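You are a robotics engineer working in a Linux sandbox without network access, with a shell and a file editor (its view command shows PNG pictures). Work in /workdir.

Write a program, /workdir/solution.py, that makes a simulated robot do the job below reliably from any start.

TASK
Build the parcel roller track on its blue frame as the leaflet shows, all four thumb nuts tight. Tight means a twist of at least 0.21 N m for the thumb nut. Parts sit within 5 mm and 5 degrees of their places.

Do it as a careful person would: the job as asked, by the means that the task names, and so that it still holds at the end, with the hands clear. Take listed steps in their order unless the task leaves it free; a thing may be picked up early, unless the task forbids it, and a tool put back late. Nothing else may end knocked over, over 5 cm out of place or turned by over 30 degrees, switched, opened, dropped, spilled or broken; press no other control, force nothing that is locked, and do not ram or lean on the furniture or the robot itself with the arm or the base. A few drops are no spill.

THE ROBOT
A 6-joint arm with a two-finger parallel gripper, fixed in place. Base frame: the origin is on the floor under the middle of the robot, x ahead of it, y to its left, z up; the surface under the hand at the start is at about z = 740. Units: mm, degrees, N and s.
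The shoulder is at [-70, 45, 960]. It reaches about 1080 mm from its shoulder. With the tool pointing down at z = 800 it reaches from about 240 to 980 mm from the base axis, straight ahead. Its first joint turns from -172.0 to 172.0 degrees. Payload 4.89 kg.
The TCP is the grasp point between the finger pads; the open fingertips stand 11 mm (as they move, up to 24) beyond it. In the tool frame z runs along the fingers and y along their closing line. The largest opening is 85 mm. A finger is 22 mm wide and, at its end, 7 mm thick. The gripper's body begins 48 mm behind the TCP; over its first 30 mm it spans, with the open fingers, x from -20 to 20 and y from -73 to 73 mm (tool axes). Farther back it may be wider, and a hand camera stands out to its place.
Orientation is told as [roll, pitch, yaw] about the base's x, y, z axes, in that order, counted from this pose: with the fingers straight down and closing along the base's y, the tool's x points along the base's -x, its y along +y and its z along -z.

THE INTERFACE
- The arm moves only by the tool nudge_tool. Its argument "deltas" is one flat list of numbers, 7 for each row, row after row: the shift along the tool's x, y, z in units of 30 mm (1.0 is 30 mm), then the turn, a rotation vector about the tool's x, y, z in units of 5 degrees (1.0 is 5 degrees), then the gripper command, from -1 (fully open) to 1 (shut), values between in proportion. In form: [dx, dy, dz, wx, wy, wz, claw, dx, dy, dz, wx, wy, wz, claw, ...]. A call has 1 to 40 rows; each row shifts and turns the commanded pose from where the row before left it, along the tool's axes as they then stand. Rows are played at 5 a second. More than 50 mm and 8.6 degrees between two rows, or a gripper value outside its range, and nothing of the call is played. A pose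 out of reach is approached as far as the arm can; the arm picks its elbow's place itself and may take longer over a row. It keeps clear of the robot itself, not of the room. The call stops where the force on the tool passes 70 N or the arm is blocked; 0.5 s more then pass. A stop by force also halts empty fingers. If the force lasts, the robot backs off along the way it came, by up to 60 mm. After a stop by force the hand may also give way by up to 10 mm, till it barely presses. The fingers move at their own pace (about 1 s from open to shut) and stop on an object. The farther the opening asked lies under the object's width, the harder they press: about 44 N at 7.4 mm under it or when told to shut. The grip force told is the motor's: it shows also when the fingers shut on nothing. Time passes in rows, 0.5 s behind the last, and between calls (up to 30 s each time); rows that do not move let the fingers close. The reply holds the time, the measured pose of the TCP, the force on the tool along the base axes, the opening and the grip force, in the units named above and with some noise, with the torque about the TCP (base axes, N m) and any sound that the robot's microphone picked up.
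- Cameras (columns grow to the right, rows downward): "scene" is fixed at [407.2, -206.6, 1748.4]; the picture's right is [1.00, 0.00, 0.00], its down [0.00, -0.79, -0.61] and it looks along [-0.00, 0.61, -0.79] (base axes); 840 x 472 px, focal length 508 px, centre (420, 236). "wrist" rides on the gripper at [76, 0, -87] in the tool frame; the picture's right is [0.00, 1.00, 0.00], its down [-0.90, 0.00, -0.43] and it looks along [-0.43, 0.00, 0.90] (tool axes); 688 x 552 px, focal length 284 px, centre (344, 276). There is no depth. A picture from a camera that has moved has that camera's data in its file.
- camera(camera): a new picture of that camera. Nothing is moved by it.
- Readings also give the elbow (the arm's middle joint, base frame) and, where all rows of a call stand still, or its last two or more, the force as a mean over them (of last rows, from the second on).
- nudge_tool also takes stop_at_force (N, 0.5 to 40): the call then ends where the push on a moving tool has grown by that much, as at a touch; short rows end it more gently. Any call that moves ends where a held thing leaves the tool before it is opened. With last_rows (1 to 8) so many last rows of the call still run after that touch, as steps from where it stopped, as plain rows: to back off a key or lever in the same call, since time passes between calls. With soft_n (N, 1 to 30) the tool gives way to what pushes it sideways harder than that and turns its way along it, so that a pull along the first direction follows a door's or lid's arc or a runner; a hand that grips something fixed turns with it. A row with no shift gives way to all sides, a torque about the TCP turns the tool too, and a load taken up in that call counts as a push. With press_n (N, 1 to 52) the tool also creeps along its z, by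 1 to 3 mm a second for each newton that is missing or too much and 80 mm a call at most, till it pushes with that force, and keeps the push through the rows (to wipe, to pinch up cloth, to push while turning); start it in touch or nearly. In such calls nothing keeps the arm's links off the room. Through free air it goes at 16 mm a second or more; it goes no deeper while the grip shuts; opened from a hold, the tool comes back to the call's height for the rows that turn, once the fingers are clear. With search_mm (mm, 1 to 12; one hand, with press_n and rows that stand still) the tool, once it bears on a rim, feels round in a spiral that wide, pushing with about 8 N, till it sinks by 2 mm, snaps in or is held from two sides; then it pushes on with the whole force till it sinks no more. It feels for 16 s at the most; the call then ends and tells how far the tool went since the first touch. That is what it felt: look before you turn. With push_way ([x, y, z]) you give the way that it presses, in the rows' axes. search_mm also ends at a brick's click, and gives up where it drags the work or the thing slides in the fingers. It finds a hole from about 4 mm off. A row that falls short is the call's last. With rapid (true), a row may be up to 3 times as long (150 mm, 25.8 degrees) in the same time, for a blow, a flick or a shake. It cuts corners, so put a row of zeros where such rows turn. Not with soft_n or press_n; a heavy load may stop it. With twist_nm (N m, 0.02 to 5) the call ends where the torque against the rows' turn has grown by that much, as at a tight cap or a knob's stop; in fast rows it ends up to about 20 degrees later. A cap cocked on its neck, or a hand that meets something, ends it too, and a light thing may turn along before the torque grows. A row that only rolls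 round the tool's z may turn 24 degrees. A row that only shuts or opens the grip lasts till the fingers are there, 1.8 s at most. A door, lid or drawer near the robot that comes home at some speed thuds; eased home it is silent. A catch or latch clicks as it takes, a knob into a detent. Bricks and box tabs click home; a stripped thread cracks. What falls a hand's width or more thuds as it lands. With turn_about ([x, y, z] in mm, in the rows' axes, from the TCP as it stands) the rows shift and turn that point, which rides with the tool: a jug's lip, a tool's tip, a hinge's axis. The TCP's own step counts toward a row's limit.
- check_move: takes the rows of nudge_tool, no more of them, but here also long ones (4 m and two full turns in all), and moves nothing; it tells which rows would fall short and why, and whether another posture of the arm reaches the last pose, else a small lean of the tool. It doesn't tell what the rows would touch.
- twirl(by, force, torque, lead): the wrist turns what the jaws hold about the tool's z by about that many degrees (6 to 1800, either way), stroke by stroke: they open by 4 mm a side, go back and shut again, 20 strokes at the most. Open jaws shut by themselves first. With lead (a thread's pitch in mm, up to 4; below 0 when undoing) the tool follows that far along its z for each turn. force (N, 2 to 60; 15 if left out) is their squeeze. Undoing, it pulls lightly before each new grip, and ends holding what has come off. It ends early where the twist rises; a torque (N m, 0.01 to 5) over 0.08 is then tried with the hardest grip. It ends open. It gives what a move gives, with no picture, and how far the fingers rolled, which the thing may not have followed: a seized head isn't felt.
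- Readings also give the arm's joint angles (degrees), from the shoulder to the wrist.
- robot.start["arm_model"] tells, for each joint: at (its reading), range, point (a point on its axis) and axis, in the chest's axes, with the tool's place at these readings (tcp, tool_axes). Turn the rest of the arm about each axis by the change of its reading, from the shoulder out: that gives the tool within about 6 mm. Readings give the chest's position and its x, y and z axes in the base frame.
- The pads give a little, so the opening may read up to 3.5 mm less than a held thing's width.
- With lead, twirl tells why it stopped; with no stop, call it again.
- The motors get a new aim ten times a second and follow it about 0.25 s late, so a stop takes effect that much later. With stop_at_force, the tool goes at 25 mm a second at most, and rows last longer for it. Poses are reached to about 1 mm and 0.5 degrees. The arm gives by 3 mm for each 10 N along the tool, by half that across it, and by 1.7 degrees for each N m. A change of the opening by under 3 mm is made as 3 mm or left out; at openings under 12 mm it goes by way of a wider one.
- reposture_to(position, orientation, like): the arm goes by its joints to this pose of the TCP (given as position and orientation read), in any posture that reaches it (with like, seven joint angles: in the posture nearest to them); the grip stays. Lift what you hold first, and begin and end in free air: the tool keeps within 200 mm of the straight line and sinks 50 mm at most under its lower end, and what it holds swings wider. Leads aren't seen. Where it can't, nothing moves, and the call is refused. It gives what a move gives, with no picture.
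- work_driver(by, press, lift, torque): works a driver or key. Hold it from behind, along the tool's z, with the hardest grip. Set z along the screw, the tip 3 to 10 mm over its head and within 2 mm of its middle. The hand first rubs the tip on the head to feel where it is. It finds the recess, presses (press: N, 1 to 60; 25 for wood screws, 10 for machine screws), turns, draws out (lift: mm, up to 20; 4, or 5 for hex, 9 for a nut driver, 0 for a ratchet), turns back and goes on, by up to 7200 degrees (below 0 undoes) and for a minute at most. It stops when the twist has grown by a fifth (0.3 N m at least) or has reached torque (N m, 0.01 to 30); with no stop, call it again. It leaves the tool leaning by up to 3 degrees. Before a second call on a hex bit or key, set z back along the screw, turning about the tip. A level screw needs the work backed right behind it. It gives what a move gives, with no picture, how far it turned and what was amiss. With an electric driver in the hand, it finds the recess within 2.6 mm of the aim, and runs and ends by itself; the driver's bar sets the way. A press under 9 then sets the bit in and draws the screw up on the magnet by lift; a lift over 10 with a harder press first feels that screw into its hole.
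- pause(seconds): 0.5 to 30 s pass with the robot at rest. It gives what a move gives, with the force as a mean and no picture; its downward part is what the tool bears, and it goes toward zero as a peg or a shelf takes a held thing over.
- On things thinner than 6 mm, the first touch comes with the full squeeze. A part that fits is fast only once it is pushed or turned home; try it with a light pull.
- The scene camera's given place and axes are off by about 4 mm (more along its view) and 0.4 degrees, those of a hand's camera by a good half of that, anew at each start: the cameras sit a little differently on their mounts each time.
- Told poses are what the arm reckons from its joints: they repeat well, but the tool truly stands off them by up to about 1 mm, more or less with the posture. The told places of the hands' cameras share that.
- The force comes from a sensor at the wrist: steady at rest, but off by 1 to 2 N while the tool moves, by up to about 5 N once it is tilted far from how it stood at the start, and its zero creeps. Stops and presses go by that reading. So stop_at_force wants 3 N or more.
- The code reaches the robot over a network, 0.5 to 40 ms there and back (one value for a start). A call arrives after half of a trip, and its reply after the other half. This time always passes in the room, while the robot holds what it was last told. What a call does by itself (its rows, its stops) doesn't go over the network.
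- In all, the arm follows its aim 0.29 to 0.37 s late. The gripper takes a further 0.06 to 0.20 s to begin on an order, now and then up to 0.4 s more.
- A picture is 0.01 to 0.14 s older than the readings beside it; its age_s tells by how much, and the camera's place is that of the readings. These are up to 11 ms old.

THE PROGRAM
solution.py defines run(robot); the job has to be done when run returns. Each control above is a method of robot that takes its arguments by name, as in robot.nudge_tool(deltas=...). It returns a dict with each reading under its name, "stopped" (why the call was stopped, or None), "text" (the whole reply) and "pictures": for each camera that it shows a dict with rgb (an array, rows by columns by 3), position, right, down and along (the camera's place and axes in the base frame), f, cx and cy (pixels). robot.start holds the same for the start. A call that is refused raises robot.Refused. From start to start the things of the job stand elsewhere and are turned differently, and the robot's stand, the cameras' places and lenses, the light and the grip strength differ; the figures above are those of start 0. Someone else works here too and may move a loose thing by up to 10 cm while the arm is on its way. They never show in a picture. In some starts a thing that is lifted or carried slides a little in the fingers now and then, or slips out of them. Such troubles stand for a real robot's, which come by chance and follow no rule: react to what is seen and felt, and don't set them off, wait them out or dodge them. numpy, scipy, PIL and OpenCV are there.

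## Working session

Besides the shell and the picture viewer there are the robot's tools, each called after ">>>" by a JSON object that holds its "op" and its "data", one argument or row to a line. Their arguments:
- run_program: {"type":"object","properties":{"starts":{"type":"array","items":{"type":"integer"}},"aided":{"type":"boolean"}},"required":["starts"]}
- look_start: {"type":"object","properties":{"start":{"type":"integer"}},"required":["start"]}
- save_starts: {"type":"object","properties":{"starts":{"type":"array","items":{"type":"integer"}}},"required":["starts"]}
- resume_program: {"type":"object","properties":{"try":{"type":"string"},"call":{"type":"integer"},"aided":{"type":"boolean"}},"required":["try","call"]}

Start 0 reads:
time_s: 0.0
position: [85.9, 481.3, 1036.3]
orientation: [0.0, 0.0, 0.0]
ft_force: [0.0, 0.0, 0.0]
wrist_torque: [0.0, 0.0, 0.0]
grip_width: 85.3
gripper_force: 0.0
joint angles: [70.8, -1.9, 0.0, 107.7, 105.8, 90.0, 70.8]
elbow: [48.9, -11.0, 1385.1]
chest position: [-0.2, -0.1, 960.0]
chest axes: [[1.0, 0.0, 0.0], [0.0, 1.0, 0.0], [0.0, 0.0, 1.0]]
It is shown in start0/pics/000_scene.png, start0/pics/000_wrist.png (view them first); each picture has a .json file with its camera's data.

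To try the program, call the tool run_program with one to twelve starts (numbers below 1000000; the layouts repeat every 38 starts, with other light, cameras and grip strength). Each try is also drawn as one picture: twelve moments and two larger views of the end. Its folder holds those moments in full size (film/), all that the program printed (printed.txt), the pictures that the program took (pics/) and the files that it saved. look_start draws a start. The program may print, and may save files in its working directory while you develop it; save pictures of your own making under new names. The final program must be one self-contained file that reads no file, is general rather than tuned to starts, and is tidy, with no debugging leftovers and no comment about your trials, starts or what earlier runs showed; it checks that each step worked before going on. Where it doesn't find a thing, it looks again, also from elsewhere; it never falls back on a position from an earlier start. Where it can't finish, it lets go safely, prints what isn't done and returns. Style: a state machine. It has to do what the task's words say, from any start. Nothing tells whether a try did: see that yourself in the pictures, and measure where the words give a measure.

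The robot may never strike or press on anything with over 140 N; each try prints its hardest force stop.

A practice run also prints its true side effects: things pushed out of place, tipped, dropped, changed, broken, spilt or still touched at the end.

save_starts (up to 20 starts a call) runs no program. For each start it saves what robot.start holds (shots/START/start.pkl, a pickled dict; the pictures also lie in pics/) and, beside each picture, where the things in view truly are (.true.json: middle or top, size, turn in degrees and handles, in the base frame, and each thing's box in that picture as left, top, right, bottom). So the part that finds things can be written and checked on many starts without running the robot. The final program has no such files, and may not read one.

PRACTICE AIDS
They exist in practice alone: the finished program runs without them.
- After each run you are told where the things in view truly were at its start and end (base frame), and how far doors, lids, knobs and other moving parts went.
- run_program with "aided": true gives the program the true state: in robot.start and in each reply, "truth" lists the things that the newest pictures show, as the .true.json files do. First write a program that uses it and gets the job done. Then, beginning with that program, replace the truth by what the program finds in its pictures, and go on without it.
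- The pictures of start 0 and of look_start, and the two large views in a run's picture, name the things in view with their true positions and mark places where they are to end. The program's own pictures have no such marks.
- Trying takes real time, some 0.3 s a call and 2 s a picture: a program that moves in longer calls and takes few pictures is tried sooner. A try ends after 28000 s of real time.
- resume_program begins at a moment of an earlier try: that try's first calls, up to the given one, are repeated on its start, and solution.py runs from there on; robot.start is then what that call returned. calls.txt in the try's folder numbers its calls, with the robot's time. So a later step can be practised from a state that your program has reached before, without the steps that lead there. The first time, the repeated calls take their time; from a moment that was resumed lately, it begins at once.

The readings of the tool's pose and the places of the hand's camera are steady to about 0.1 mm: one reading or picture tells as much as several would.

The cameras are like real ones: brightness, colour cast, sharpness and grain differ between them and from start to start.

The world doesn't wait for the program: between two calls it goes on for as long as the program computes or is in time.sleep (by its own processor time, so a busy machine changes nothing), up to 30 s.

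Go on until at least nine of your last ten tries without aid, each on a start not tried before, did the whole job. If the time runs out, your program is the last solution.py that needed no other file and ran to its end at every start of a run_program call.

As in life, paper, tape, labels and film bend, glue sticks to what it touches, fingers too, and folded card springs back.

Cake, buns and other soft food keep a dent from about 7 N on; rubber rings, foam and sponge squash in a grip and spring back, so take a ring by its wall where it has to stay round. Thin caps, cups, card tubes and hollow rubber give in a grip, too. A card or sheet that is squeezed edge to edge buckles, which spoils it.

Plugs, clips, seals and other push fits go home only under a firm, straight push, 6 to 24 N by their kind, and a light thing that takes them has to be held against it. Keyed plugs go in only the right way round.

```bash
cd /workdir; ls -laR . | head -50; cat start0/pics/*.json; nproc; free -g
```

```text
.:
total 16
drwxr-xr-x  4 agent agent 4096 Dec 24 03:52 .
drwxr-xr-x 22 root  root  4096 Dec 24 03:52 ..
drwxr-xr-x  2 agent agent 4096 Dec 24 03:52 pics
drwxr-xr-x  3 agent agent 4096 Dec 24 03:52 start0

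./pics:
total 8
drwxr-xr-x 2 agent agent 4096 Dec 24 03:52 .
drwxr-xr-x 4 agent agent 4096 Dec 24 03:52 ..

./start0:
total 12
drwxr-xr-x 3 agent agent 4096 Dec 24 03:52 .
drwxr-xr-x 4 agent agent 4096 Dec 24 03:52 ..
drwxr-xr-x 2 agent agent 4096 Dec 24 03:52 pics

./start0/pics:
total 1072
drwxr-xr-x 2 agent agent   4096 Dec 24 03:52 .
drwxr-xr-x 3 agent agent   4096 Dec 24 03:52 ..
-rw-r--r-- 1 agent agent    188 Jan  1  1970 000_scene.json
-rw-r--r-- 1 agent agent 602662 Jan  1  1970 000_scene.png
-rw-r--r-- 1 agent agent    194 Jan  1  1970 000_wrist.json
-rw-r--r-- 1 agent agent 472757 Jan  1  1970 000_wrist.png
{"position": [407.2, -206.6, 1748.4], "right": [1.0, 0.0032, 0.0], "down": [0.0025, -0.794, -0.6079], "along": [-0.002, 0.6079, -0.794], "f": 508.5, "cx": 420.0, "cy": 236.0, "age_s": 0.1}{"position": [10.6, 481.8, 1122.7], "right": [0.0005, 1.0, -0.0007], "down": [0.9029, -0.0001, 0.4298], "along": [0.4298, -0.0008, -0.9029], "f": 283.8, "cx": 344.0, "cy": 276.0, "age_s": 0.041}2
               total        used        free      shared  buff/cache   available
Mem:               3           0           3           0           0           3
Swap:              0           0           0
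```

View /workdir/start0/pics/000_scene.png

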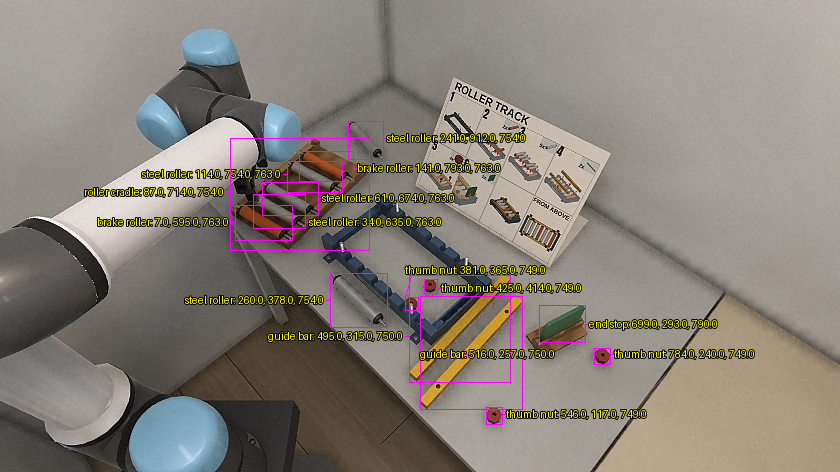

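View /workdir/start0/pics/000_wrist.png

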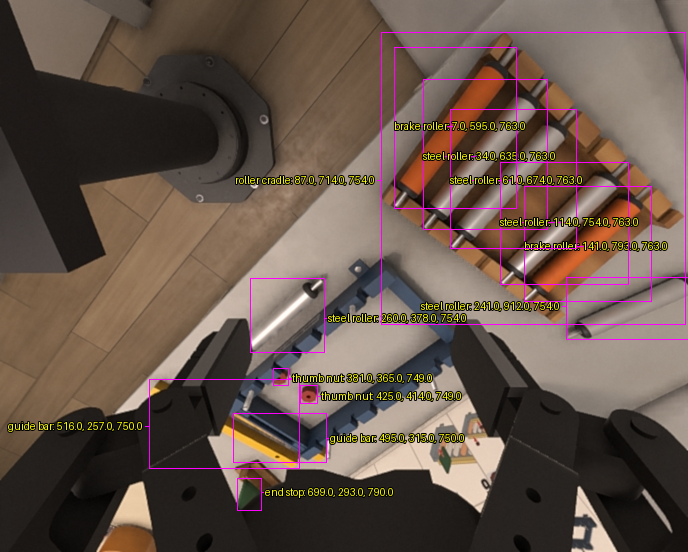

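>>> {"op": "save_starts", "data": {
  "starts": [0,1,2,3,4,5,6,7,8,9,10,11,12,13,14,15,16,17,18,19]
}}

```text
shots/0: start.pkl, pics/000_scene.true.json, pics/000_wrist.true.json
shots/1: start.pkl, pics/000_scene.true.json, pics/000_wrist.true.json
shots/2: start.pkl, pics/000_scene.true.json, pics/000_wrist.true.json
shots/3: start.pkl, pics/000_scene.true.json, pics/000_wrist.true.json
shots/4: start.pkl, pics/000_scene.true.json, pics/000_wrist.true.json
shots/5: start.pkl, pics/000_scene.true.json, pics/000_wrist.true.json
shots/6: start.pkl, pics/000_scene.true.json, pics/000_wrist.true.json
shots/7: start.pkl, pics/000_scene.true.json, pics/000_wrist.true.json
shots/8: start.pkl, pics/000_scene.true.json, pics/000_wrist.true.json
shots/9: start.pkl, pics/000_scene.true.json, pics/000_wrist.true.json
shots/10: start.pkl, pics/000_scene.true.json, pics/000_wrist.true.json
shots/11: start.pkl, pics/000_scene.true.json, pics/000_wrist.true.json
shots/12: start.pkl, pics/000_scene.true.json, pics/000_wrist.true.json
shots/13: start.pkl, pics/000_scene.true.json, pics/000_wrist.true.json
shots/14: start.pkl, pics/000_scene.true.json, pics/000_wrist.true.json
shots/15: start.pkl, pics/000_scene.true.json, pics/000_wrist.true.json
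shots/16: start.pkl, pics/000_scene.true.json, pics/000_wrist.true.json
shots/17: start.pkl, pics/000_scene.true.json, pics/000_wrist.true.json
shots/18: start.pkl, pics/000_scene.true.json, pics/000_wrist.true.json
shots/19: start.pkl, pics/000_scene.true.json, pics/000_wrist.true.json
```

```bash
cd /workdir; ls -R shots | head -30; cat shots/0/pics/*scene*.true.json; python3 -c "
import pickle
d=pickle.load(open('shots/0/start.pkl','rb'))
for k,v in d.items():
    if k!='pictures': print(k,v)
"; python3 -V; pip list 2>/dev/null
```

```text
shots:
0
1
10
11
12
13
14
15
16
17
18
19
2
3
4
5
6
7
8
9

shots/0:
pics
start.pkl

shots/0/pics:
000_scene.json
000_scene.png
000_scene.true.json
{"time_s": 0.0, "things": [{"name": "steel roller", "centre": [241.0, 912.0, 754.0], "size": [28.0, 190.0, 28.0], "yaw": -146.0, "tilt": 0, "foot_top_z": [740.0, 768.0], "box": [348, 121, 383, 159]}, {"name": "steel roller", "centre": [34.0, 635.0, 763.0], "size": [28.0, 190.0, 28.0], "yaw": 56.0, "tilt": 0, "foot_top_z": [749.0, 777.0], "box": [253, 194, 305, 228]}, {"name": "steel roller", "centre": [260.0, 378.0, 754.0], "size": [28.0, 190.0, 28.0], "yaw": -136.0, "tilt": 0, "foot_top_z": [740.0, 768.0], "box": [330, 273, 387, 327]}, {"name": "brake roller", "centre": [141.0, 793.0, 763.0], "size": [28.0, 190.0, 28.0], "yaw": 56.0, "tilt": 0, "foot_top_z": [749.0, 777.0], "box": [299, 151, 353, 181]}, {"name": "steel roller", "centre": [61.0, 674.0, 763.0], "size": [28.0, 190.0, 28.0], "yaw": 56.0, "tilt": 0, "foot_top_z": [749.0, 777.0], "box": [262, 182, 318, 215]}, {"name": "steel roller", "centre": [114.0, 754.0, 763.0], "size": [28.0, 190.0, 28.0], "yaw": 56.0, "tilt": 0, "foot_top_z": [749.0, 777.0], "box": [287, 161, 342, 192]}, {"name": "brake roller", "centre": [7.0, 595.0, 763.0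], "size": [28.0, 190.0, 28.0], "yaw": 56.0, "tilt": 0, "foot_top_z": [749.0, 777.0], "box": [235, 205, 292, 240]}, {"name": "guide bar", "centre": [495.0, 315.0, 750.0], "size": [320.0, 20.0, 20.0], "yaw": 48.0, "tilt": 0, "foot_top_z": [740.0, 760.0], "box": [409, 275, 510, 382]}, {"name": "guide bar", "centre": [516.0, 257.0, 750.0], "size": [320.0, 20.0, 20.0], "yaw": 48.0, "tilt": 0, "foot_top_z": [740.0, 760.0], "box": [420, 296, 522, 409]}, {"name": "end stop", "centre": [699.0, 293.0, 790.0], "size": [8.0, 100.0, 85.0], "yaw": -62.0, "tilt": 0, "foot_top_z": [748.0, 833.0], "box": [539, 305, 585, 342]}, {"name": "thumb nut", "centre": [381.0, 365.0, 749.0], "size": [29.0, 29.0, 18.0], "yaw": 93.0, "tilt": 0, "foot_top_z": [740.0, 758.0], "box": [405, 297, 418, 310]}, {"name": "thumb nut", "centre": [784.0, 240.0, 749.0], "size": [29.0, 29.0, 18.0], "yaw": -128.0, "tilt": 0, "foot_top_z": [740.0, 758.0], "box": [594, 348, 610, 364]}, {"name": "thumb nut", "centre": [425.0, 414.0, 749.0], "size": [29.0, 29.0, 18.0], "yaw": 143.0, "tilt": 0, "foot_top_z": [740.0, 758.0], "box": [424, 279, 437, 293]}, {"name": "thumb nut", "centre": [546.0, 117.0, 749.0], "size": [29.0, 29.0, 18.0], "yaw": -139.0, "tilt": 0, "foot_top_z": [740.0, 758.0], "box": [486, 407, 502, 424]}, {"name": "roller cradle", "centre": [87.0, 714.0, 754.0], "size": [324.0, 196.0, 28.0], "yaw": 56.0, "tilt": 0, "foot_top_z": [740.0, 768.0], "box": [230, 138, 369, 250]}]}stopped None
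text time_s: 0.0
position: [85.9, 481.3, 1036.3]
orientation: [0.0, 0.0, 0.0]
ft_force: [0.0, 0.0, 0.0]
wrist_torque: [0.0, 0.0, 0.0]
grip_width: 85.3
gripper_force: 0.0
joint angles: [70.8, -1.9, 0.0, 107.7, 105.8, 90.0, 70.8]
elbow: [48.9, -11.0, 1385.1]
chest position: [-0.2, -0.1, 960.0]
chest axes: [[1.0, 0.0, 0.0], [0.0, 1.0, 0.0], [0.0, 0.0, 1.0]]
time_s 0.0
position [85.9, 481.3, 1036.3]
orientation [0.0, 0.0, 0.0]
ft_force [0.0, 0.0, 0.0]
wrist_torque [0.0, 0.0, 0.0]
grip_width 85.3
gripper_force 0.0
joint angles [70.8, -1.9, 0.0, 107.7, 105.8, 90.0, 70.8]
elbow [48.9, -11.0, 1385.1]
chest position [-0.2, -0.1, 960.0]
chest axes [[1.0, 0.0, 0.0], [0.0, 1.0, 0.0], [0.0, 0.0, 1.0]]
arm_model {'at': [70.79, -1.91, 0.0, 107.68, 105.79, 90.0, 70.84], 'range': [[-170.0, 170.0], [-95.0, 112.0], [0.0, 0.0], [2.0, 164.0], [-66.0, 273.0], [-170.0, 170.0], [-175.0, 175.0]], 'point': [[60.0, 0.0, 0.0], [-70.3, 45.4, 0.0], [-70.3, 45.4, 0.0], [48.7, -11.1, 424.8], [172.8, 345.1, 318.2], [52.9, 386.9, 318.2], [85.8, 481.4, 218.3]], 'axis': [[0.0, 0.0, 1.0], [-0.9443, 0.329, 0.0], [0.0, 0.0, 0.0], [-0.9443, 0.329, 0.0], [0.9443, -0.329, 0.0], [-0.329, -0.9443, -0.0004], [0.0001, 0.0004, -1.0]], 'slides': [False, False, False, False, False, False, False], 'tcp': [85.8, 481.4, 76.2], 'tool_axes': [[-1.0, 0.0008, -0.0001], [0.0008, 1.0, 0.0004], [0.0001, 0.0004, -1.0]]}
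Python 3.13.15
```

>>> {"op": "save_starts", "data": {
  "starts": [20,21,22,23,24,25,26,27,28,29,30,31,32,33,34,35,36,37]
}}

```text
shots/20: start.pkl, pics/000_scene.true.json, pics/000_wrist.true.json
shots/21: start.pkl, pics/000_scene.true.json, pics/000_wrist.true.json
shots/22: start.pkl, pics/000_scene.true.json, pics/000_wrist.true.json
shots/23: start.pkl, pics/000_scene.true.json, pics/000_wrist.true.json
shots/24: start.pkl, pics/000_scene.true.json, pics/000_wrist.true.json
shots/25: start.pkl, pics/000_scene.true.json, pics/000_wrist.true.json
shots/26: start.pkl, pics/000_scene.true.json, pics/000_wrist.true.json
shots/27: start.pkl, pics/000_scene.true.json, pics/000_wrist.true.json
shots/28: start.pkl, pics/000_scene.true.json, pics/000_wrist.true.json
shots/29: start.pkl, pics/000_scene.true.json, pics/000_wrist.true.json
shots/30: start.pkl, pics/000_scene.true.json, pics/000_wrist.true.json
shots/31: start.pkl, pics/000_scene.true.json, pics/000_wrist.true.json
shots/32: start.pkl, pics/000_scene.true.json, pics/000_wrist.true.json
shots/33: start.pkl, pics/000_scene.true.json, pics/000_wrist.true.json
shots/34: start.pkl, pics/000_scene.true.json, pics/000_wrist.true.json
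shots/35: start.pkl, pics/000_scene.true.json, pics/000_wrist.true.json
shots/36: start.pkl, pics/000_scene.true.json, pics/000_wrist.true.json
shots/37: start.pkl, pics/000_scene.true.json, pics/000_wrist.true.json
```

```bash
cd /workdir; python3 -c "
import numpy, scipy, cv2, PIL
print(numpy.__version__, scipy.__version__, cv2.__version__, PIL.__version__)
try:
    import matplotlib; print('mpl')
except Exception as e: print(e)
try:
    import torch; print('torch')
except Exception as e: print(e)
try:
    import sklearn; print('sk')
except Exception as e: print(e)
"
which gcc g++ cc
mkdir -p v; python3 -c "
from PIL import Image
im=Image.open('shots/0/pics/000_scene.png'); print(im.size)
im.crop((400,60,640,280)).resize((1200,1100),Image.LANCZOS).save('v/a.png')
im.crop((220,100,640,440)).resize((1260,1020),Image.LANCZOS).save('v/b.png')
"
```

```text
2.3.5 1.16.1 4.12.0 12.3.0
No module named 'matplotlib'
No module named 'torch'
No module named 'sklearn'
(840, 472)which: no gcc in (/usr/local/sbin:/usr/local/bin:/usr/sbin:/usr/bin:/sbin:/bin)
which: no g++ in (/usr/local/sbin:/usr/local/bin:/usr/sbin:/usr/bin:/sbin:/bin)
which: no cc in (/usr/local/sbin:/usr/local/bin:/usr/sbin:/usr/bin:/sbin:/bin)
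```

View /workdir/v/a.png

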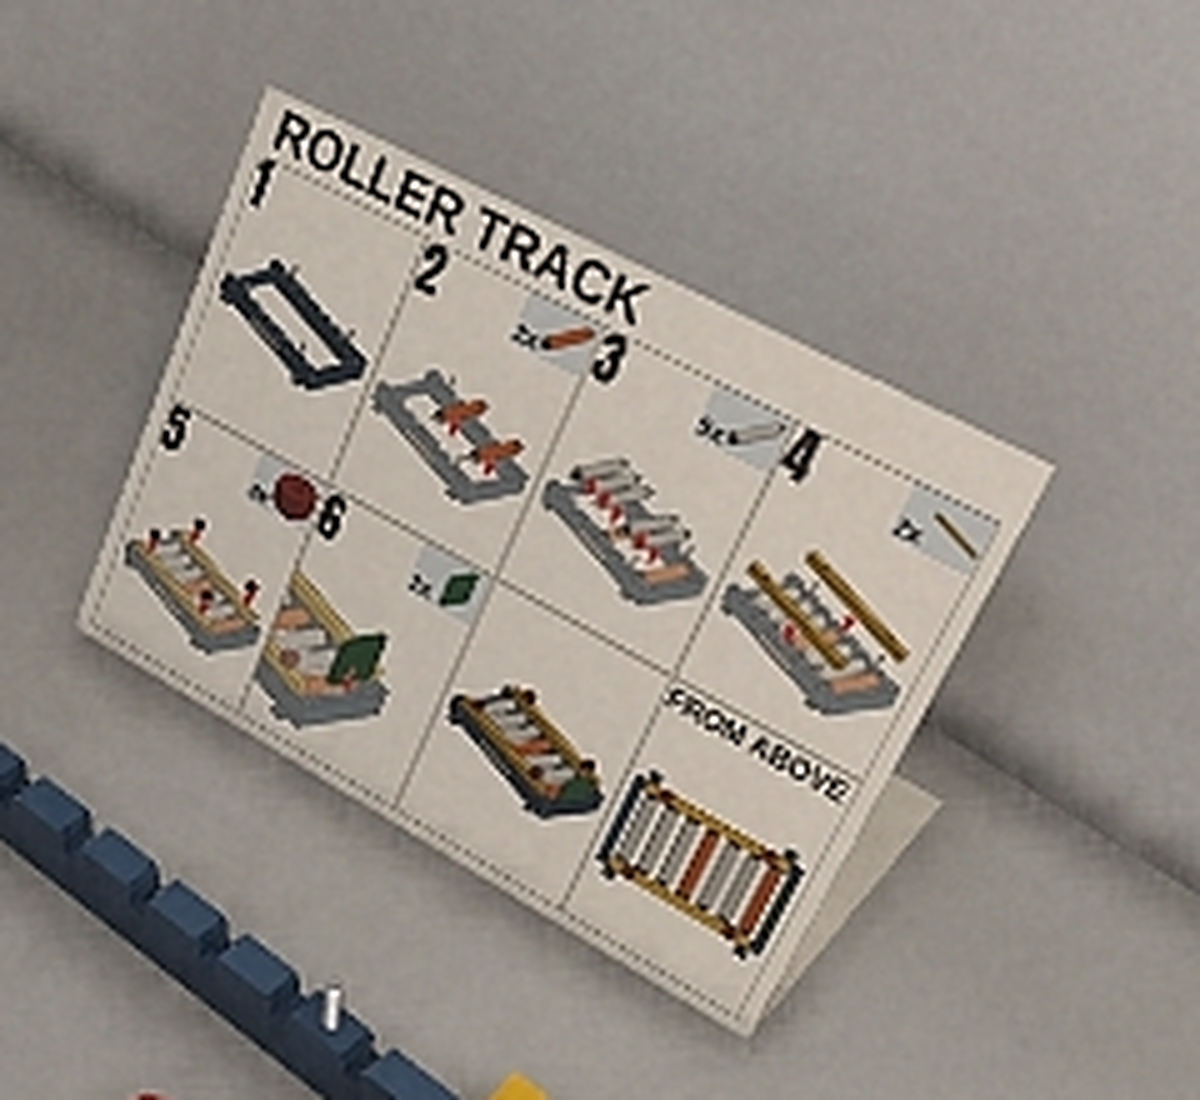

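View /workdir/v/b.png

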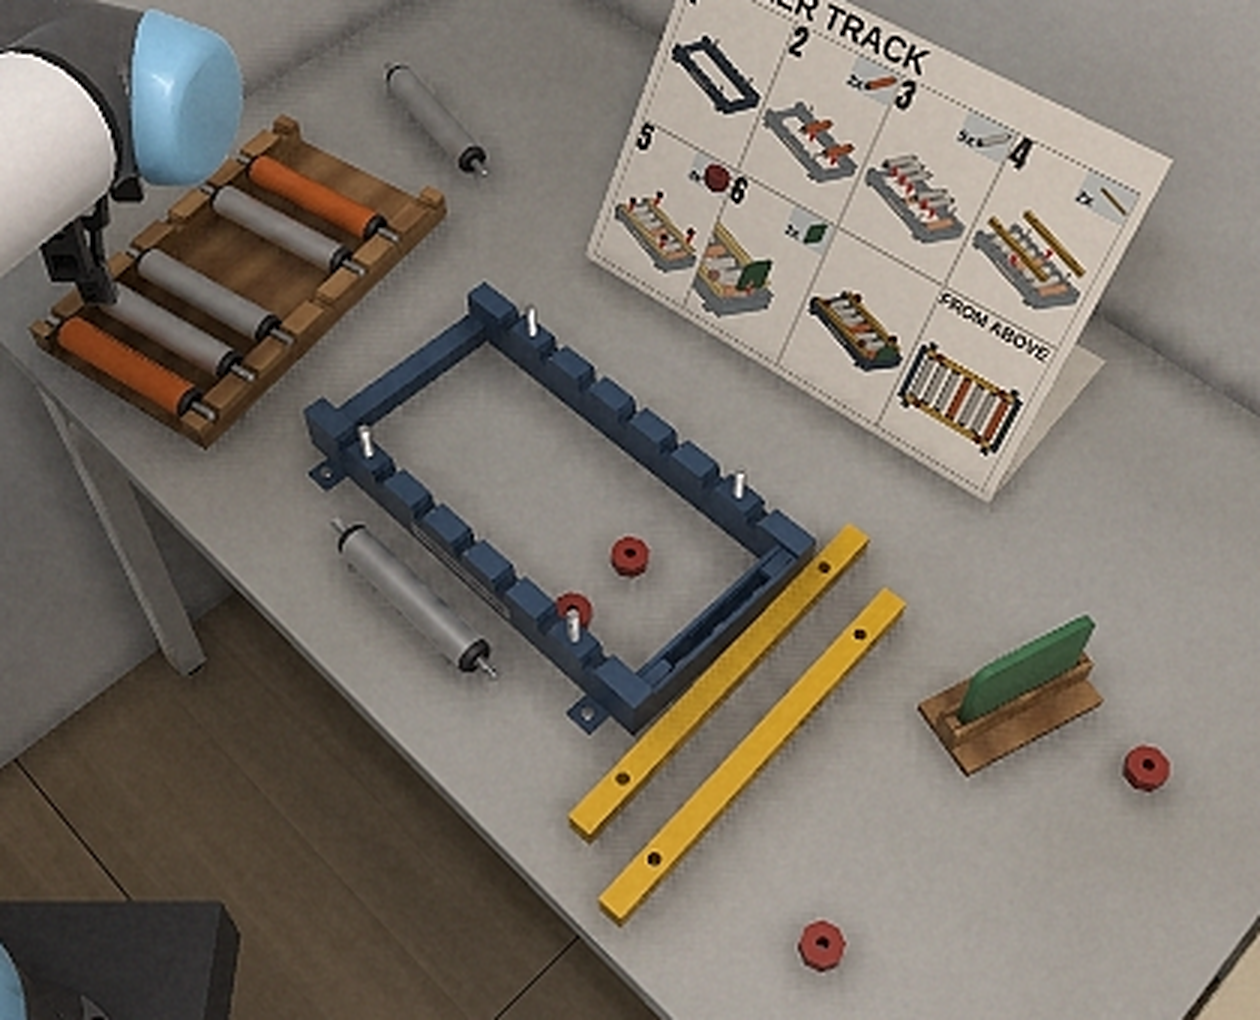

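```bash
cd /workdir; python3 -c "
from PIL import Image, ImageDraw
for g in range(0,38,6):
    S=Image.new('RGB',(1680,1416))
    for k in range(6):
        if g+k>37: break
        im=Image.open(f'shots/{g+k}/pics/000_scene.png').convert('RGB')
        ImageDraw.Draw(im).text((5,5),str(g+k)+' '+str(im.size),fill=(255,0,0))
        S.paste(im,((k%2)*840,(k//2)*472))
    S.save(f'v/g{g}.png')
"
```

```text
(no output)
```

View /workdir/v/g0.png

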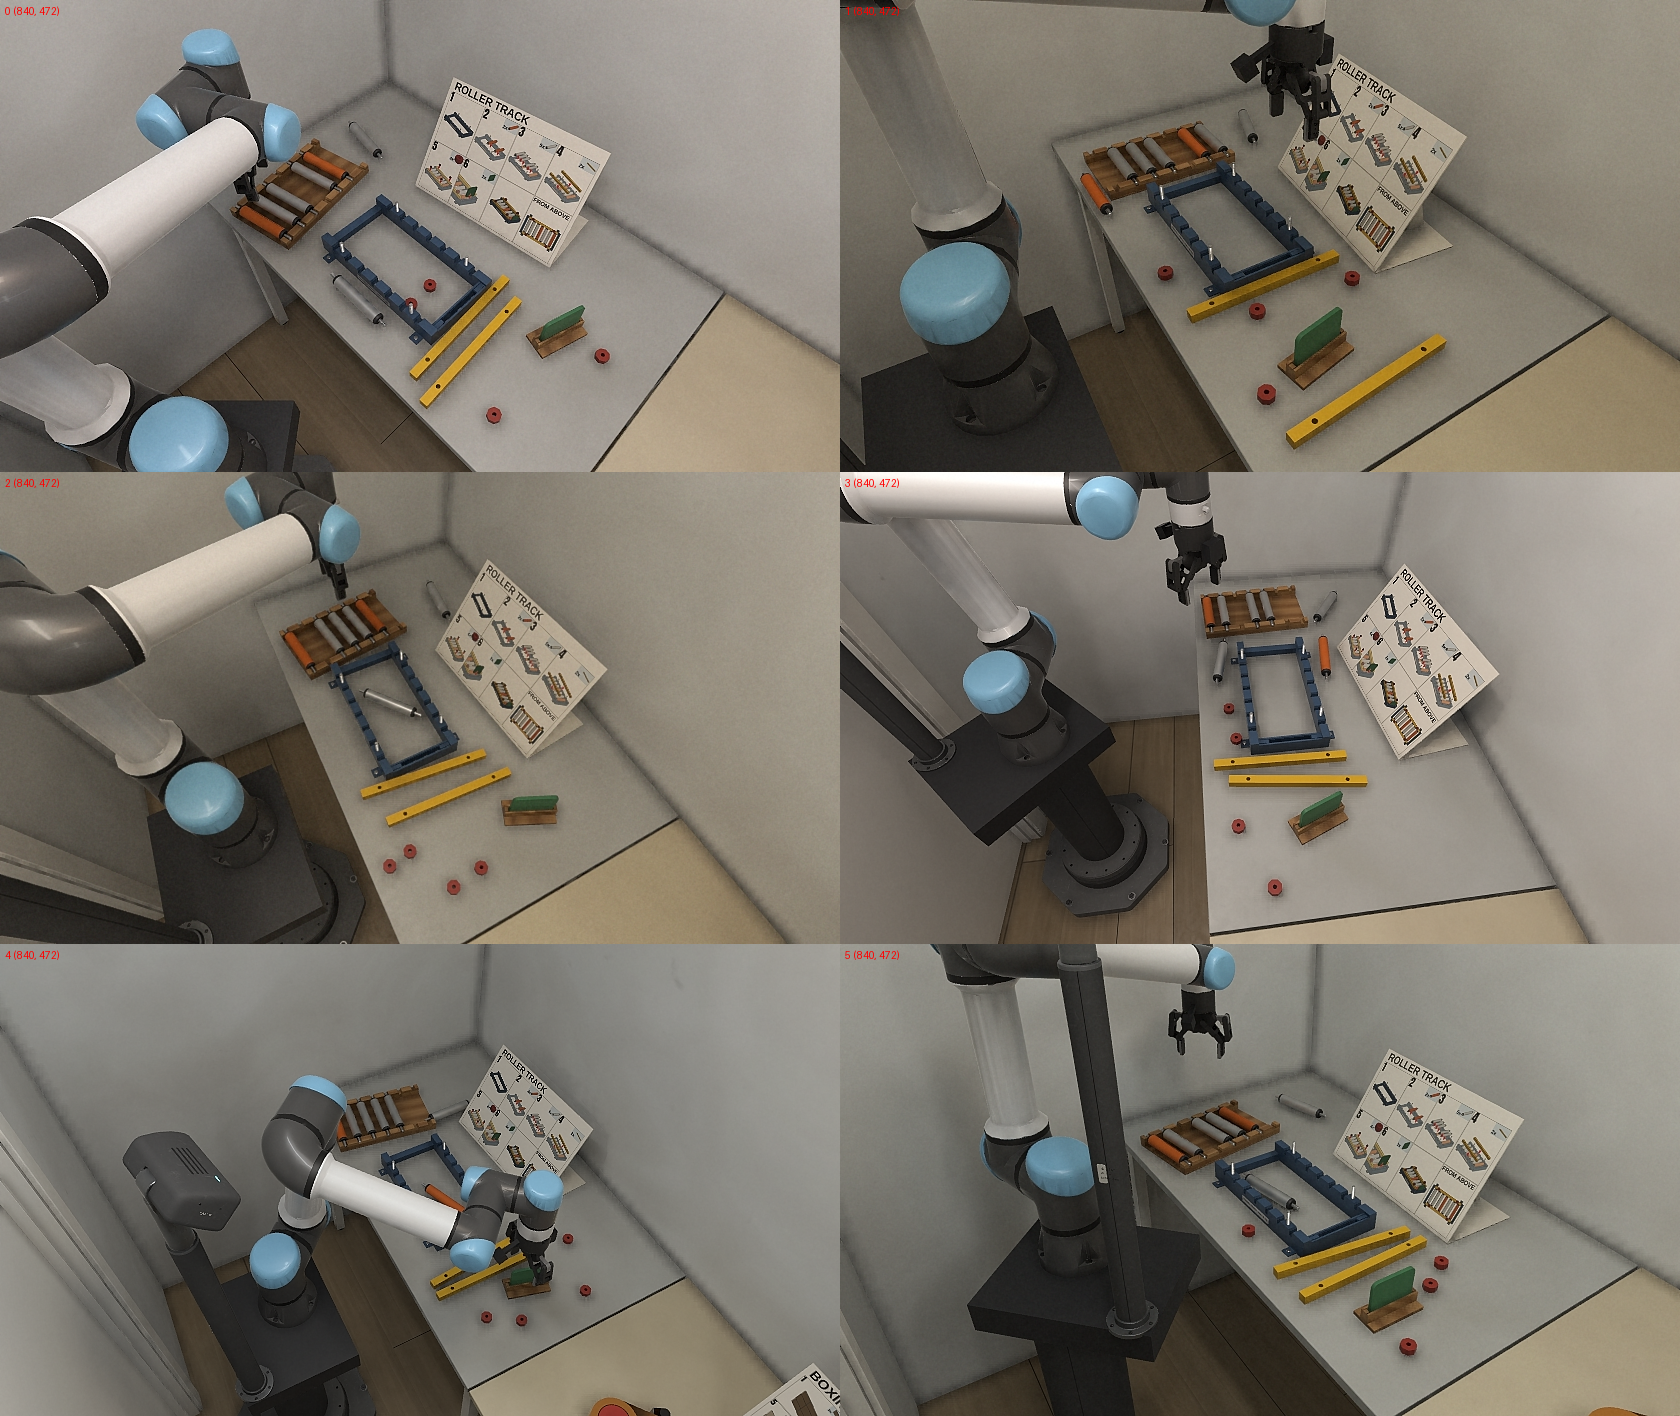

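View /workdir/v/g6.png

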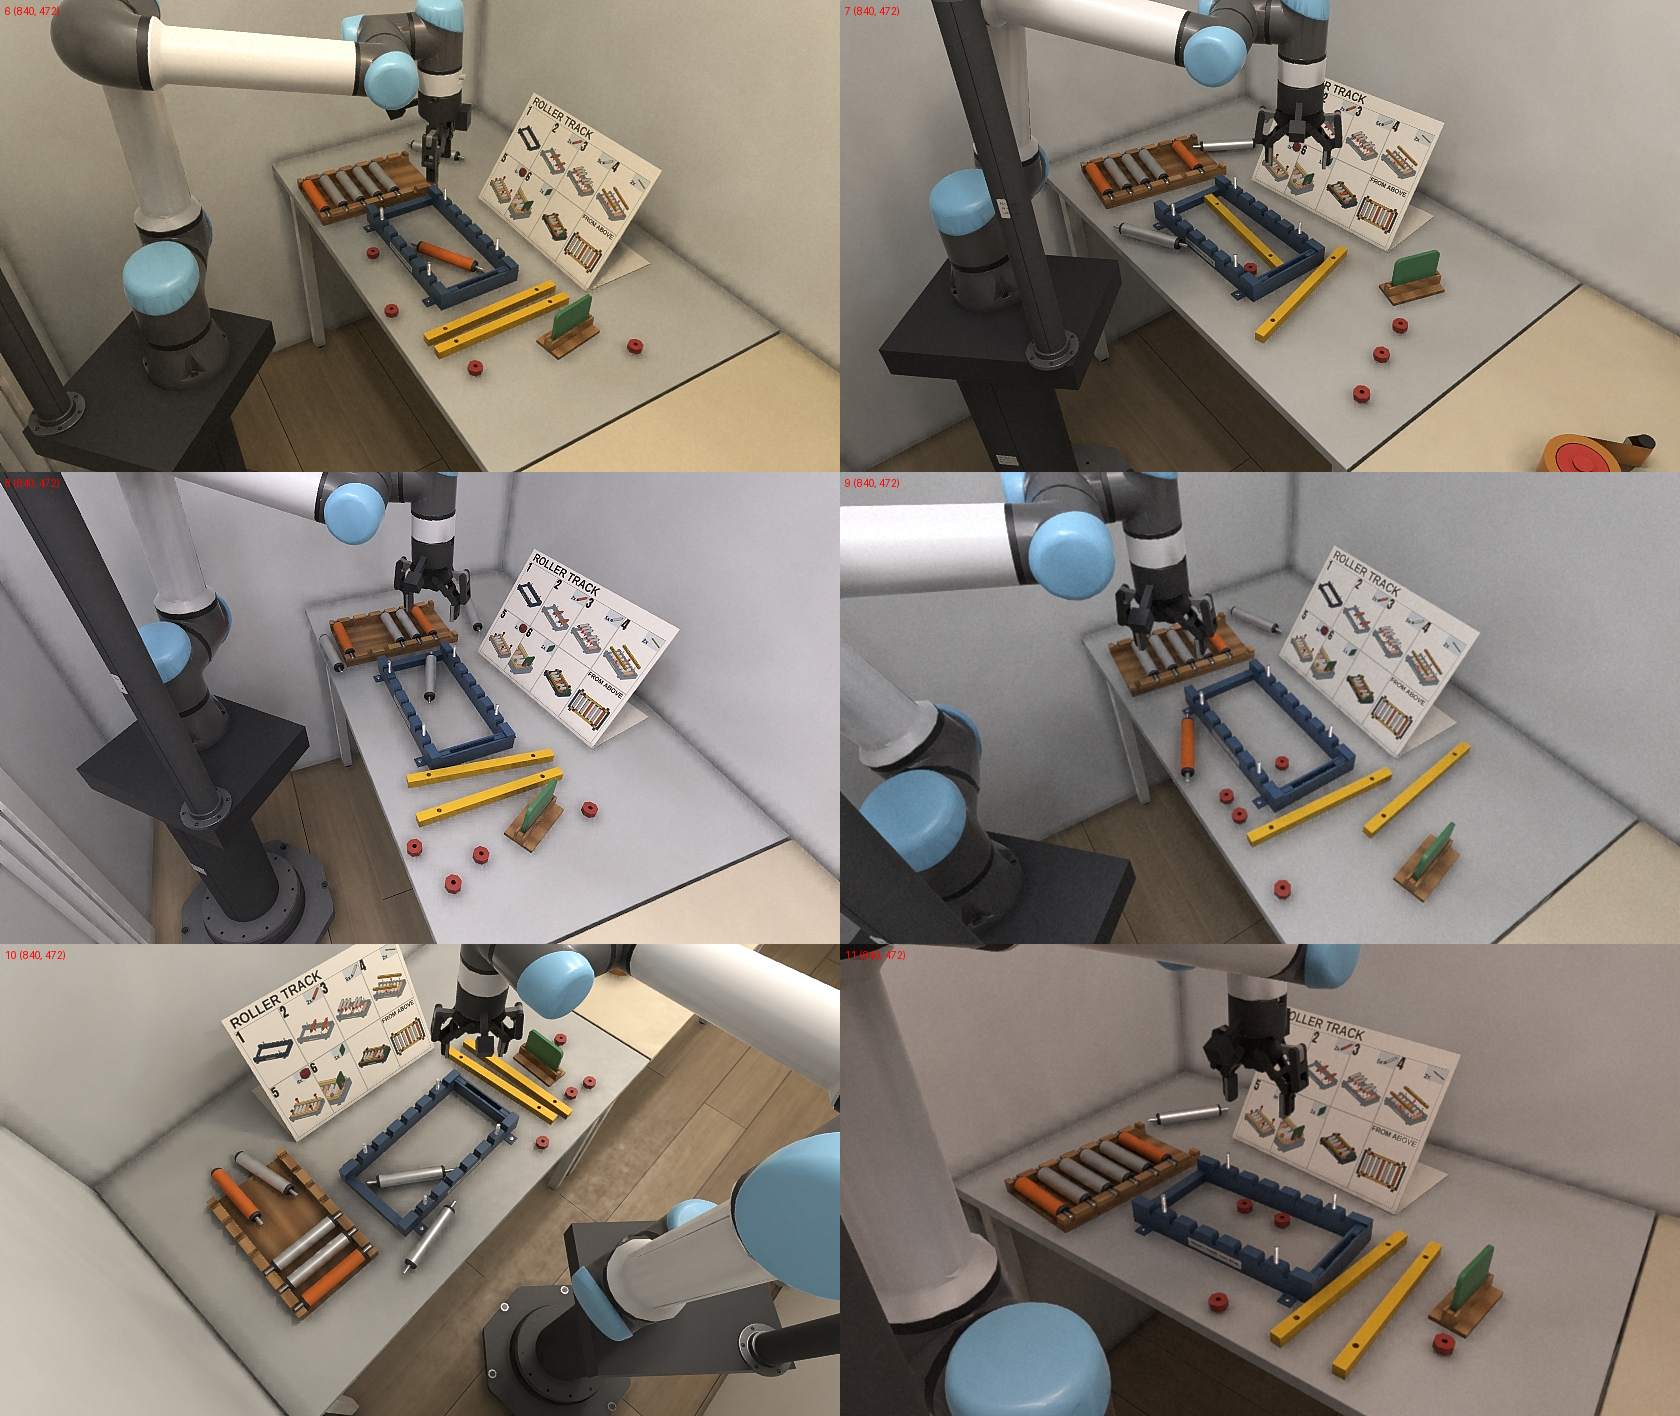

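>>> {"op": "look_start", "data": {
  "start": 1
}}

```text
time_s: 0.0
position: [560.1, 15.2, 1085.4]
orientation: [0.1, 0.1, -0.1]
ft_force: [0.0, 0.0, 0.0]
wrist_torque: [0.0, 0.0, 0.0]
grip_width: 85.3
gripper_force: 0.1
joint angles: [-13.8, -0.7, 0.0, 99.1, 98.3, 90.0, -13.7]
elbow: [57.1, 8.0, 1385.0]
chest position: [0.1, -0.1, 959.9]
chest axes: [[1.0, 0.0, 0.0], [0.0, 1.0, 0.0], [0.0, 0.0, 1.0]]
pictures: runs/003_start1/pics/000_scene.png, runs/003_start1/pics/000_wrist.png
```

```bash
cd /workdir; cat > truth_dump.py <<'E'
import json,pickle,sys,numpy as np
for s in range(38):
    d=pickle.load(open(f'shots/{s}/start.pkl','rb'))
    T={}
    for c in('scene','wrist'):
        for t in json.load(open(f'shots/{s}/pics/000_{c}.true.json'))['things']:
            T[(t['name'],tuple(t['centre']))]=t
    from collections import Counter
    C=Counter(k[0] for k in T)
    p=d['pictures']
    print(s,d['position'],d['chest position'],d['joint angles'][0],p['scene']['rgb'].shape[:2],round(p['scene']['f']),p['wrist']['rgb'].shape[:2],round(p['wrist']['f']),list(C.values()), [ (k[0][:5],k[1][2],T[k]['tilt']) for k in T if T[k]['tilt']!=0 or (k[0].endswith('roller') and k[1][2] not in(754,763))])
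    if s==0: print(C)
    extra=set(C)-{'steel roller','brake roller','guide bar','end stop','thumb nut','roller cradle'}
    if extra: print('   ',extra)
E
python3 truth_dump.py
```

```text
0 [85.9, 481.3, 1036.3] [-0.2, -0.1, 960.0] 70.8 (472, 840) 508 (552, 688) 284 [5, 2, 2, 1, 4, 1] []
Counter({'steel roller': 5, 'thumb nut': 4, 'brake roller': 2, 'guide bar': 2, 'end stop': 1, 'roller cradle': 1})
1 [560.1, 15.2, 1085.4] [0.1, -0.1, 959.9] -13.8 (472, 840) 553 (552, 688) 284 [5, 2, 2, 1, 4, 1, 1] []
    {'leaflet', 'slotted block'}
2 [438.5, 321.3, 1089.4] [-0.0, 0.0, 959.9] 24.7 (472, 840) 444 (552, 688) 284 [5, 2, 2, 1, 4, 1] []
3 [276.8, 377.0, 1102.7] [0.2, 0.0, 960.0] 42.2 (472, 840) 424 (552, 688) 284 [5, 2, 2, 1, 4] []
4 [555.5, -300.1, 1038.4] [0.1, -0.0, 960.1] -44.6 (472, 840) 648 (552, 688) 284 [5, 2, 2, 1, 4, 1, 1] [('steel', 757.0, 4)]
    {'red tape gun', 'slotted block'}
5 [548.6, -115.5, 1029.4] [0.0, 0.1, 959.9] -28.8 (472, 840) 648 (552, 688) 284 [5, 2, 2, 1, 4, 1] []
6 [445.0, 336.2, 1080.9] [-0.1, 0.2, 960.1] 25.9 (472, 840) 648 (552, 688) 284 [5, 2, 2, 1, 4, 1] []
    {'slotted block'}
7 [150.9, -570.9, 1064.7] [-0.1, 0.1, 960.0] -94.4 (472, 840) 648 (552, 688) 284 [5, 2, 2, 1, 4, 1, 1] [('steel', 757.0, 12)]
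    {'leaflet', 'slotted block'}
8 [351.9, -425.9, 1032.3] [0.0, 0.1, 960.1] -70.6 (472, 840) 470 (552, 688) 284 [5, 2, 2, 1, 4, 1] [('steel', 759.0, 12)]
    {'leaflet'}
9 [373.9, -249.2, 1083.4] [0.0, 0.2, 960.0] -58.0 (472, 840) 508 (552, 688) 284 [5, 2, 2, 1, 4] []
10 [384.1, 333.3, 1058.6] [0.1, 0.0, 959.9] 29.0 (472, 840) 496 (552, 688) 284 [5, 2, 2, 1, 4, 1, 1] [('steel', 759.0, 0), ('brake', 759.0, 0)]
    {'leaflet', 'slotted block'}
11 [531.0, 114.7, 1028.1] [0.0, -0.0, 960.0] -2.4 (472, 840) 621 (552, 688) 284 [5, 2, 2, 1, 4, 1, 1] []
    {'leaflet', 'slotted block'}
12 [498.0, 302.7, 1016.2] [0.2, -0.1, 960.1] 20.1 (472, 840) 455 (552, 688) 284 [5, 2, 2, 1, 4, 1] []
13 [460.6, 319.2, 1054.9] [-0.1, 0.0, 960.1] 23.4 (472, 840) 474 (552, 688) 284 [5, 2, 2, 1, 4, 1] []
    {'slotted block'}
14 [-35.1, 589.7, 1010.6] [-0.0, 0.0, 960.0] 86.2 (472, 840) 456 (552, 688) 284 [5, 2, 2, 1, 4, 1] [('steel', 754.0, 11)]
15 [402.5, 183.3, 1021.2] [0.3, -0.1, 960.0] 8.0 (472, 840) 546 (552, 688) 284 [5, 2, 2, 1, 4] []
16 [488.2, 323.7, 1011.4] [0.1, -0.1, 959.8] 22.6 (472, 840) 441 (552, 688) 284 [5, 2, 2, 1, 4, 1] [('steel', 754.0, 28), ('brake', 758.0, 12)]
17 [408.3, 179.8, 1103.5] [-0.1, -0.0, 960.0] 7.3 (472, 840) 484 (552, 688) 284 [5, 2, 2, 1, 4] [('steel', 757.0, 12)]
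18 [-13.6, 533.4, 1021.1] [0.0, 0.1, 959.9] 83.4 (472, 840) 524 (552, 688) 284 [5, 2, 2, 1, 4, 1] []
19 [453.2, -143.8, 1074.1] [0.1, 0.2, 960.0] -38.7 (472, 840) 503 (552, 688) 284 [5, 2, 2, 1, 4, 1] []
20 [500.9, 217.2, 1033.7] [-0.1, -0.1, 959.9] 10.4 (472, 840) 615 (552, 688) 284 [5, 2, 2, 1, 4, 1] [('steel', 757.0, 7)]
    {'slotted block'}
21 [98.8, -498.3, 1107.3] [-0.0, 0.0, 959.9] -101.1 (472, 840) 418 (552, 688) 284 [5, 2, 2, 1, 4] []
22 [397.0, 312.3, 1083.7] [-0.0, 0.1, 960.0] 25.9 (472, 840) 482 (552, 688) 284 [5, 2, 2, 1, 4] []
23 [328.7, 454.3, 1099.0] [-0.1, -0.1, 960.0] 44.7 (472, 840) 577 (552, 688) 284 [5, 2, 2, 1, 4] [('steel', 757.0, 12)]
24 [18.3, 442.6, 1055.9] [-0.1, 0.0, 959.9] 77.8 (472, 840) 490 (552, 688) 284 [5, 2, 2, 1, 4, 1] []
25 [527.8, 188.3, 1009.1] [0.2, -0.2, 960.1] 6.5 (472, 840) 648 (552, 688) 284 [4, 2, 2, 1, 4, 1] [('steel', 758.0, 12)]
    {'slotted block'}
26 [390.8, 420.6, 1071.9] [-0.1, 0.0, 960.0] 37.3 (472, 840) 475 (552, 688) 284 [5, 2, 2, 1, 4, 1] []
    {'leaflet'}
27 [520.6, -67.5, 1034.9] [0.0, -0.0, 959.9] -25.1 (472, 840) 503 (552, 688) 284 [5, 2, 2, 1, 4, 1] []
28 [245.1, 515.1, 1080.9] [-0.0, 0.1, 959.9] 56.1 (472, 840) 591 (552, 688) 284 [5, 2, 2, 1, 4, 1] [('steel', 758.0, 12), ('brake', 757.0, 3)]
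29 [558.3, 51.5, 1092.9] [0.1, -0.1, 960.0] -9.6 (472, 840) 471 (552, 688) 284 [5, 2, 2, 1, 4, 1] [('steel', 757.0, 11)]
    {'leaflet'}
30 [532.8, 173.5, 1107.8] [-0.1, -0.1, 959.8] 4.7 (472, 840) 648 (552, 688) 284 [5, 2, 2, 1, 4, 1] []
    {'slotted block'}
31 [514.3, 239.6, 1093.4] [0.1, 0.1, 960.1] 12.7 (472, 840) 578 (552, 688) 284 [5, 2, 2, 1, 4, 1] []
32 [163.1, 475.9, 1086.5] [-0.1, -0.1, 959.9] 61.8 (472, 840) 648 (552, 688) 284 [5, 2, 2, 1, 4, 1] []
33 [338.3, 515.3, 1020.2] [-0.1, -0.1, 960.1] 48.4 (472, 840) 572 (552, 688) 284 [5, 2, 2, 1, 4, 1] []
34 [267.5, 395.1, 1061.8] [0.1, 0.0, 960.0] 44.9 (472, 840) 516 (552, 688) 284 [5, 2, 2, 1, 4] [('steel', 757.0, 6)]
35 [359.9, -422.8, 1071.8] [0.1, 0.0, 959.9] -69.6 (472, 840) 619 (552, 688) 284 [5, 2, 2, 1, 4, 1, 1] []
    {'leaflet', 'slotted block'}
36 [318.8, 523.8, 1019.2] [0.0, -0.1, 959.9] 50.5 (472, 840) 648 (552, 688) 284 [5, 2, 2, 1, 4, 1, 1] []
    {'leaflet'}
37 [559.1, -42.6, 1043.7] [-0.0, -0.1, 960.1] -20.4 (472, 840) 571 (552, 688) 284 [5, 2, 2, 1, 4, 1] []
    {'slotted block'}
```

View /workdir/runs/003_start1/pics/000_scene.png

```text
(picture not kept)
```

```bash
cd /workdir; cat > util.py <<'E'
import json,pickle,numpy as np,cv2
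def load(s): return pickle.load(open(f'/workdir/shots/{s}/start.pkl','rb'))
def truth(s):
    T={}
    for c in('scene','wrist'):
        for t in json.load(open(f'/workdir/shots/{s}/pics/000_{c}.true.json'))['things']:
            T[(t['name'],tuple(t['centre']))]=t
    return list(T.values())
def loadpic(path):
    j=json.load(open(path[:-4]+'.json')); j['rgb']=cv2.imread(path)[:,:,::-1].copy(); return j
def proj(p,X):
    X=np.asarray(X,float)-np.array(p['position'])
    z=X@np.array(p['along'])
    return np.stack([p['cx']+p['f']*(X@np.array(p['right']))/z,p['cy']+p['f']*(X@np.array(p['down']))/z],-1)
def ortho(p,c,yaw,w,h,res,z):
    a=np.radians(yaw); ex=np.array([np.cos(a),np.sin(a),0]); ey=np.array([-np.sin(a),np.cos(a),0])
    u,v=np.meshgrid((np.arange(int(w/res))+.5)*res-w/2,h/2-(np.arange(int(h/res))+.5)*res)
    X=np.array([c[0],c[1],z])+u[...,None]*ex+v[...,None]*ey
    q=(proj(p,X)-0.5).astype(np.float32)
    return cv2.remap(p['rgb'],q[...,0],q[...,1],cv2.INTER_CUBIC)
def save(n,im): cv2.imwrite('/workdir/v/'+n,np.ascontiguousarray(im[:,:,::-1]))
E
cat > o1.py <<'E'
from util import *
ims=[]
for s in range(38):
    d=load(s); T=truth(s)
    R=[t for t in T if t['name'].endswith('roller') and t['centre'][2]==763]
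    yaw=R[0]['yaw']; 
    c=np.mean([t['centre'] for t in T if t['name'] in('guide bar','brake roller','steel roller','end stop','thumb nut')],0)
    a=np.radians(yaw)
    if np.dot([np.cos(a),np.sin(a)],c[:2])<0: yaw+=180
    im=ortho(d['pictures']['scene'],c,yaw-90,1250,750,2.5,750).copy()
    o=-c[:2]; a=np.radians(yaw-90)
    cv2.putText(im,f"{s} r{o@[np.cos(a),np.sin(a)]:.0f},{o@[-np.sin(a),np.cos(a)]:.0f}",(5,20),0,.6,(255,0,0),2)
    ims.append(im)
ims+= [ims[0]*0]*10
for g,o in enumerate((12,24)):
    n=4 if g==0 else 5
    save(f'o{g}.png',np.vstack([np.hstack(ims[o+3*k:o+3*k+3]) for k in range(n)]))
E
python3 o1.py
```

```text
(no output)
```

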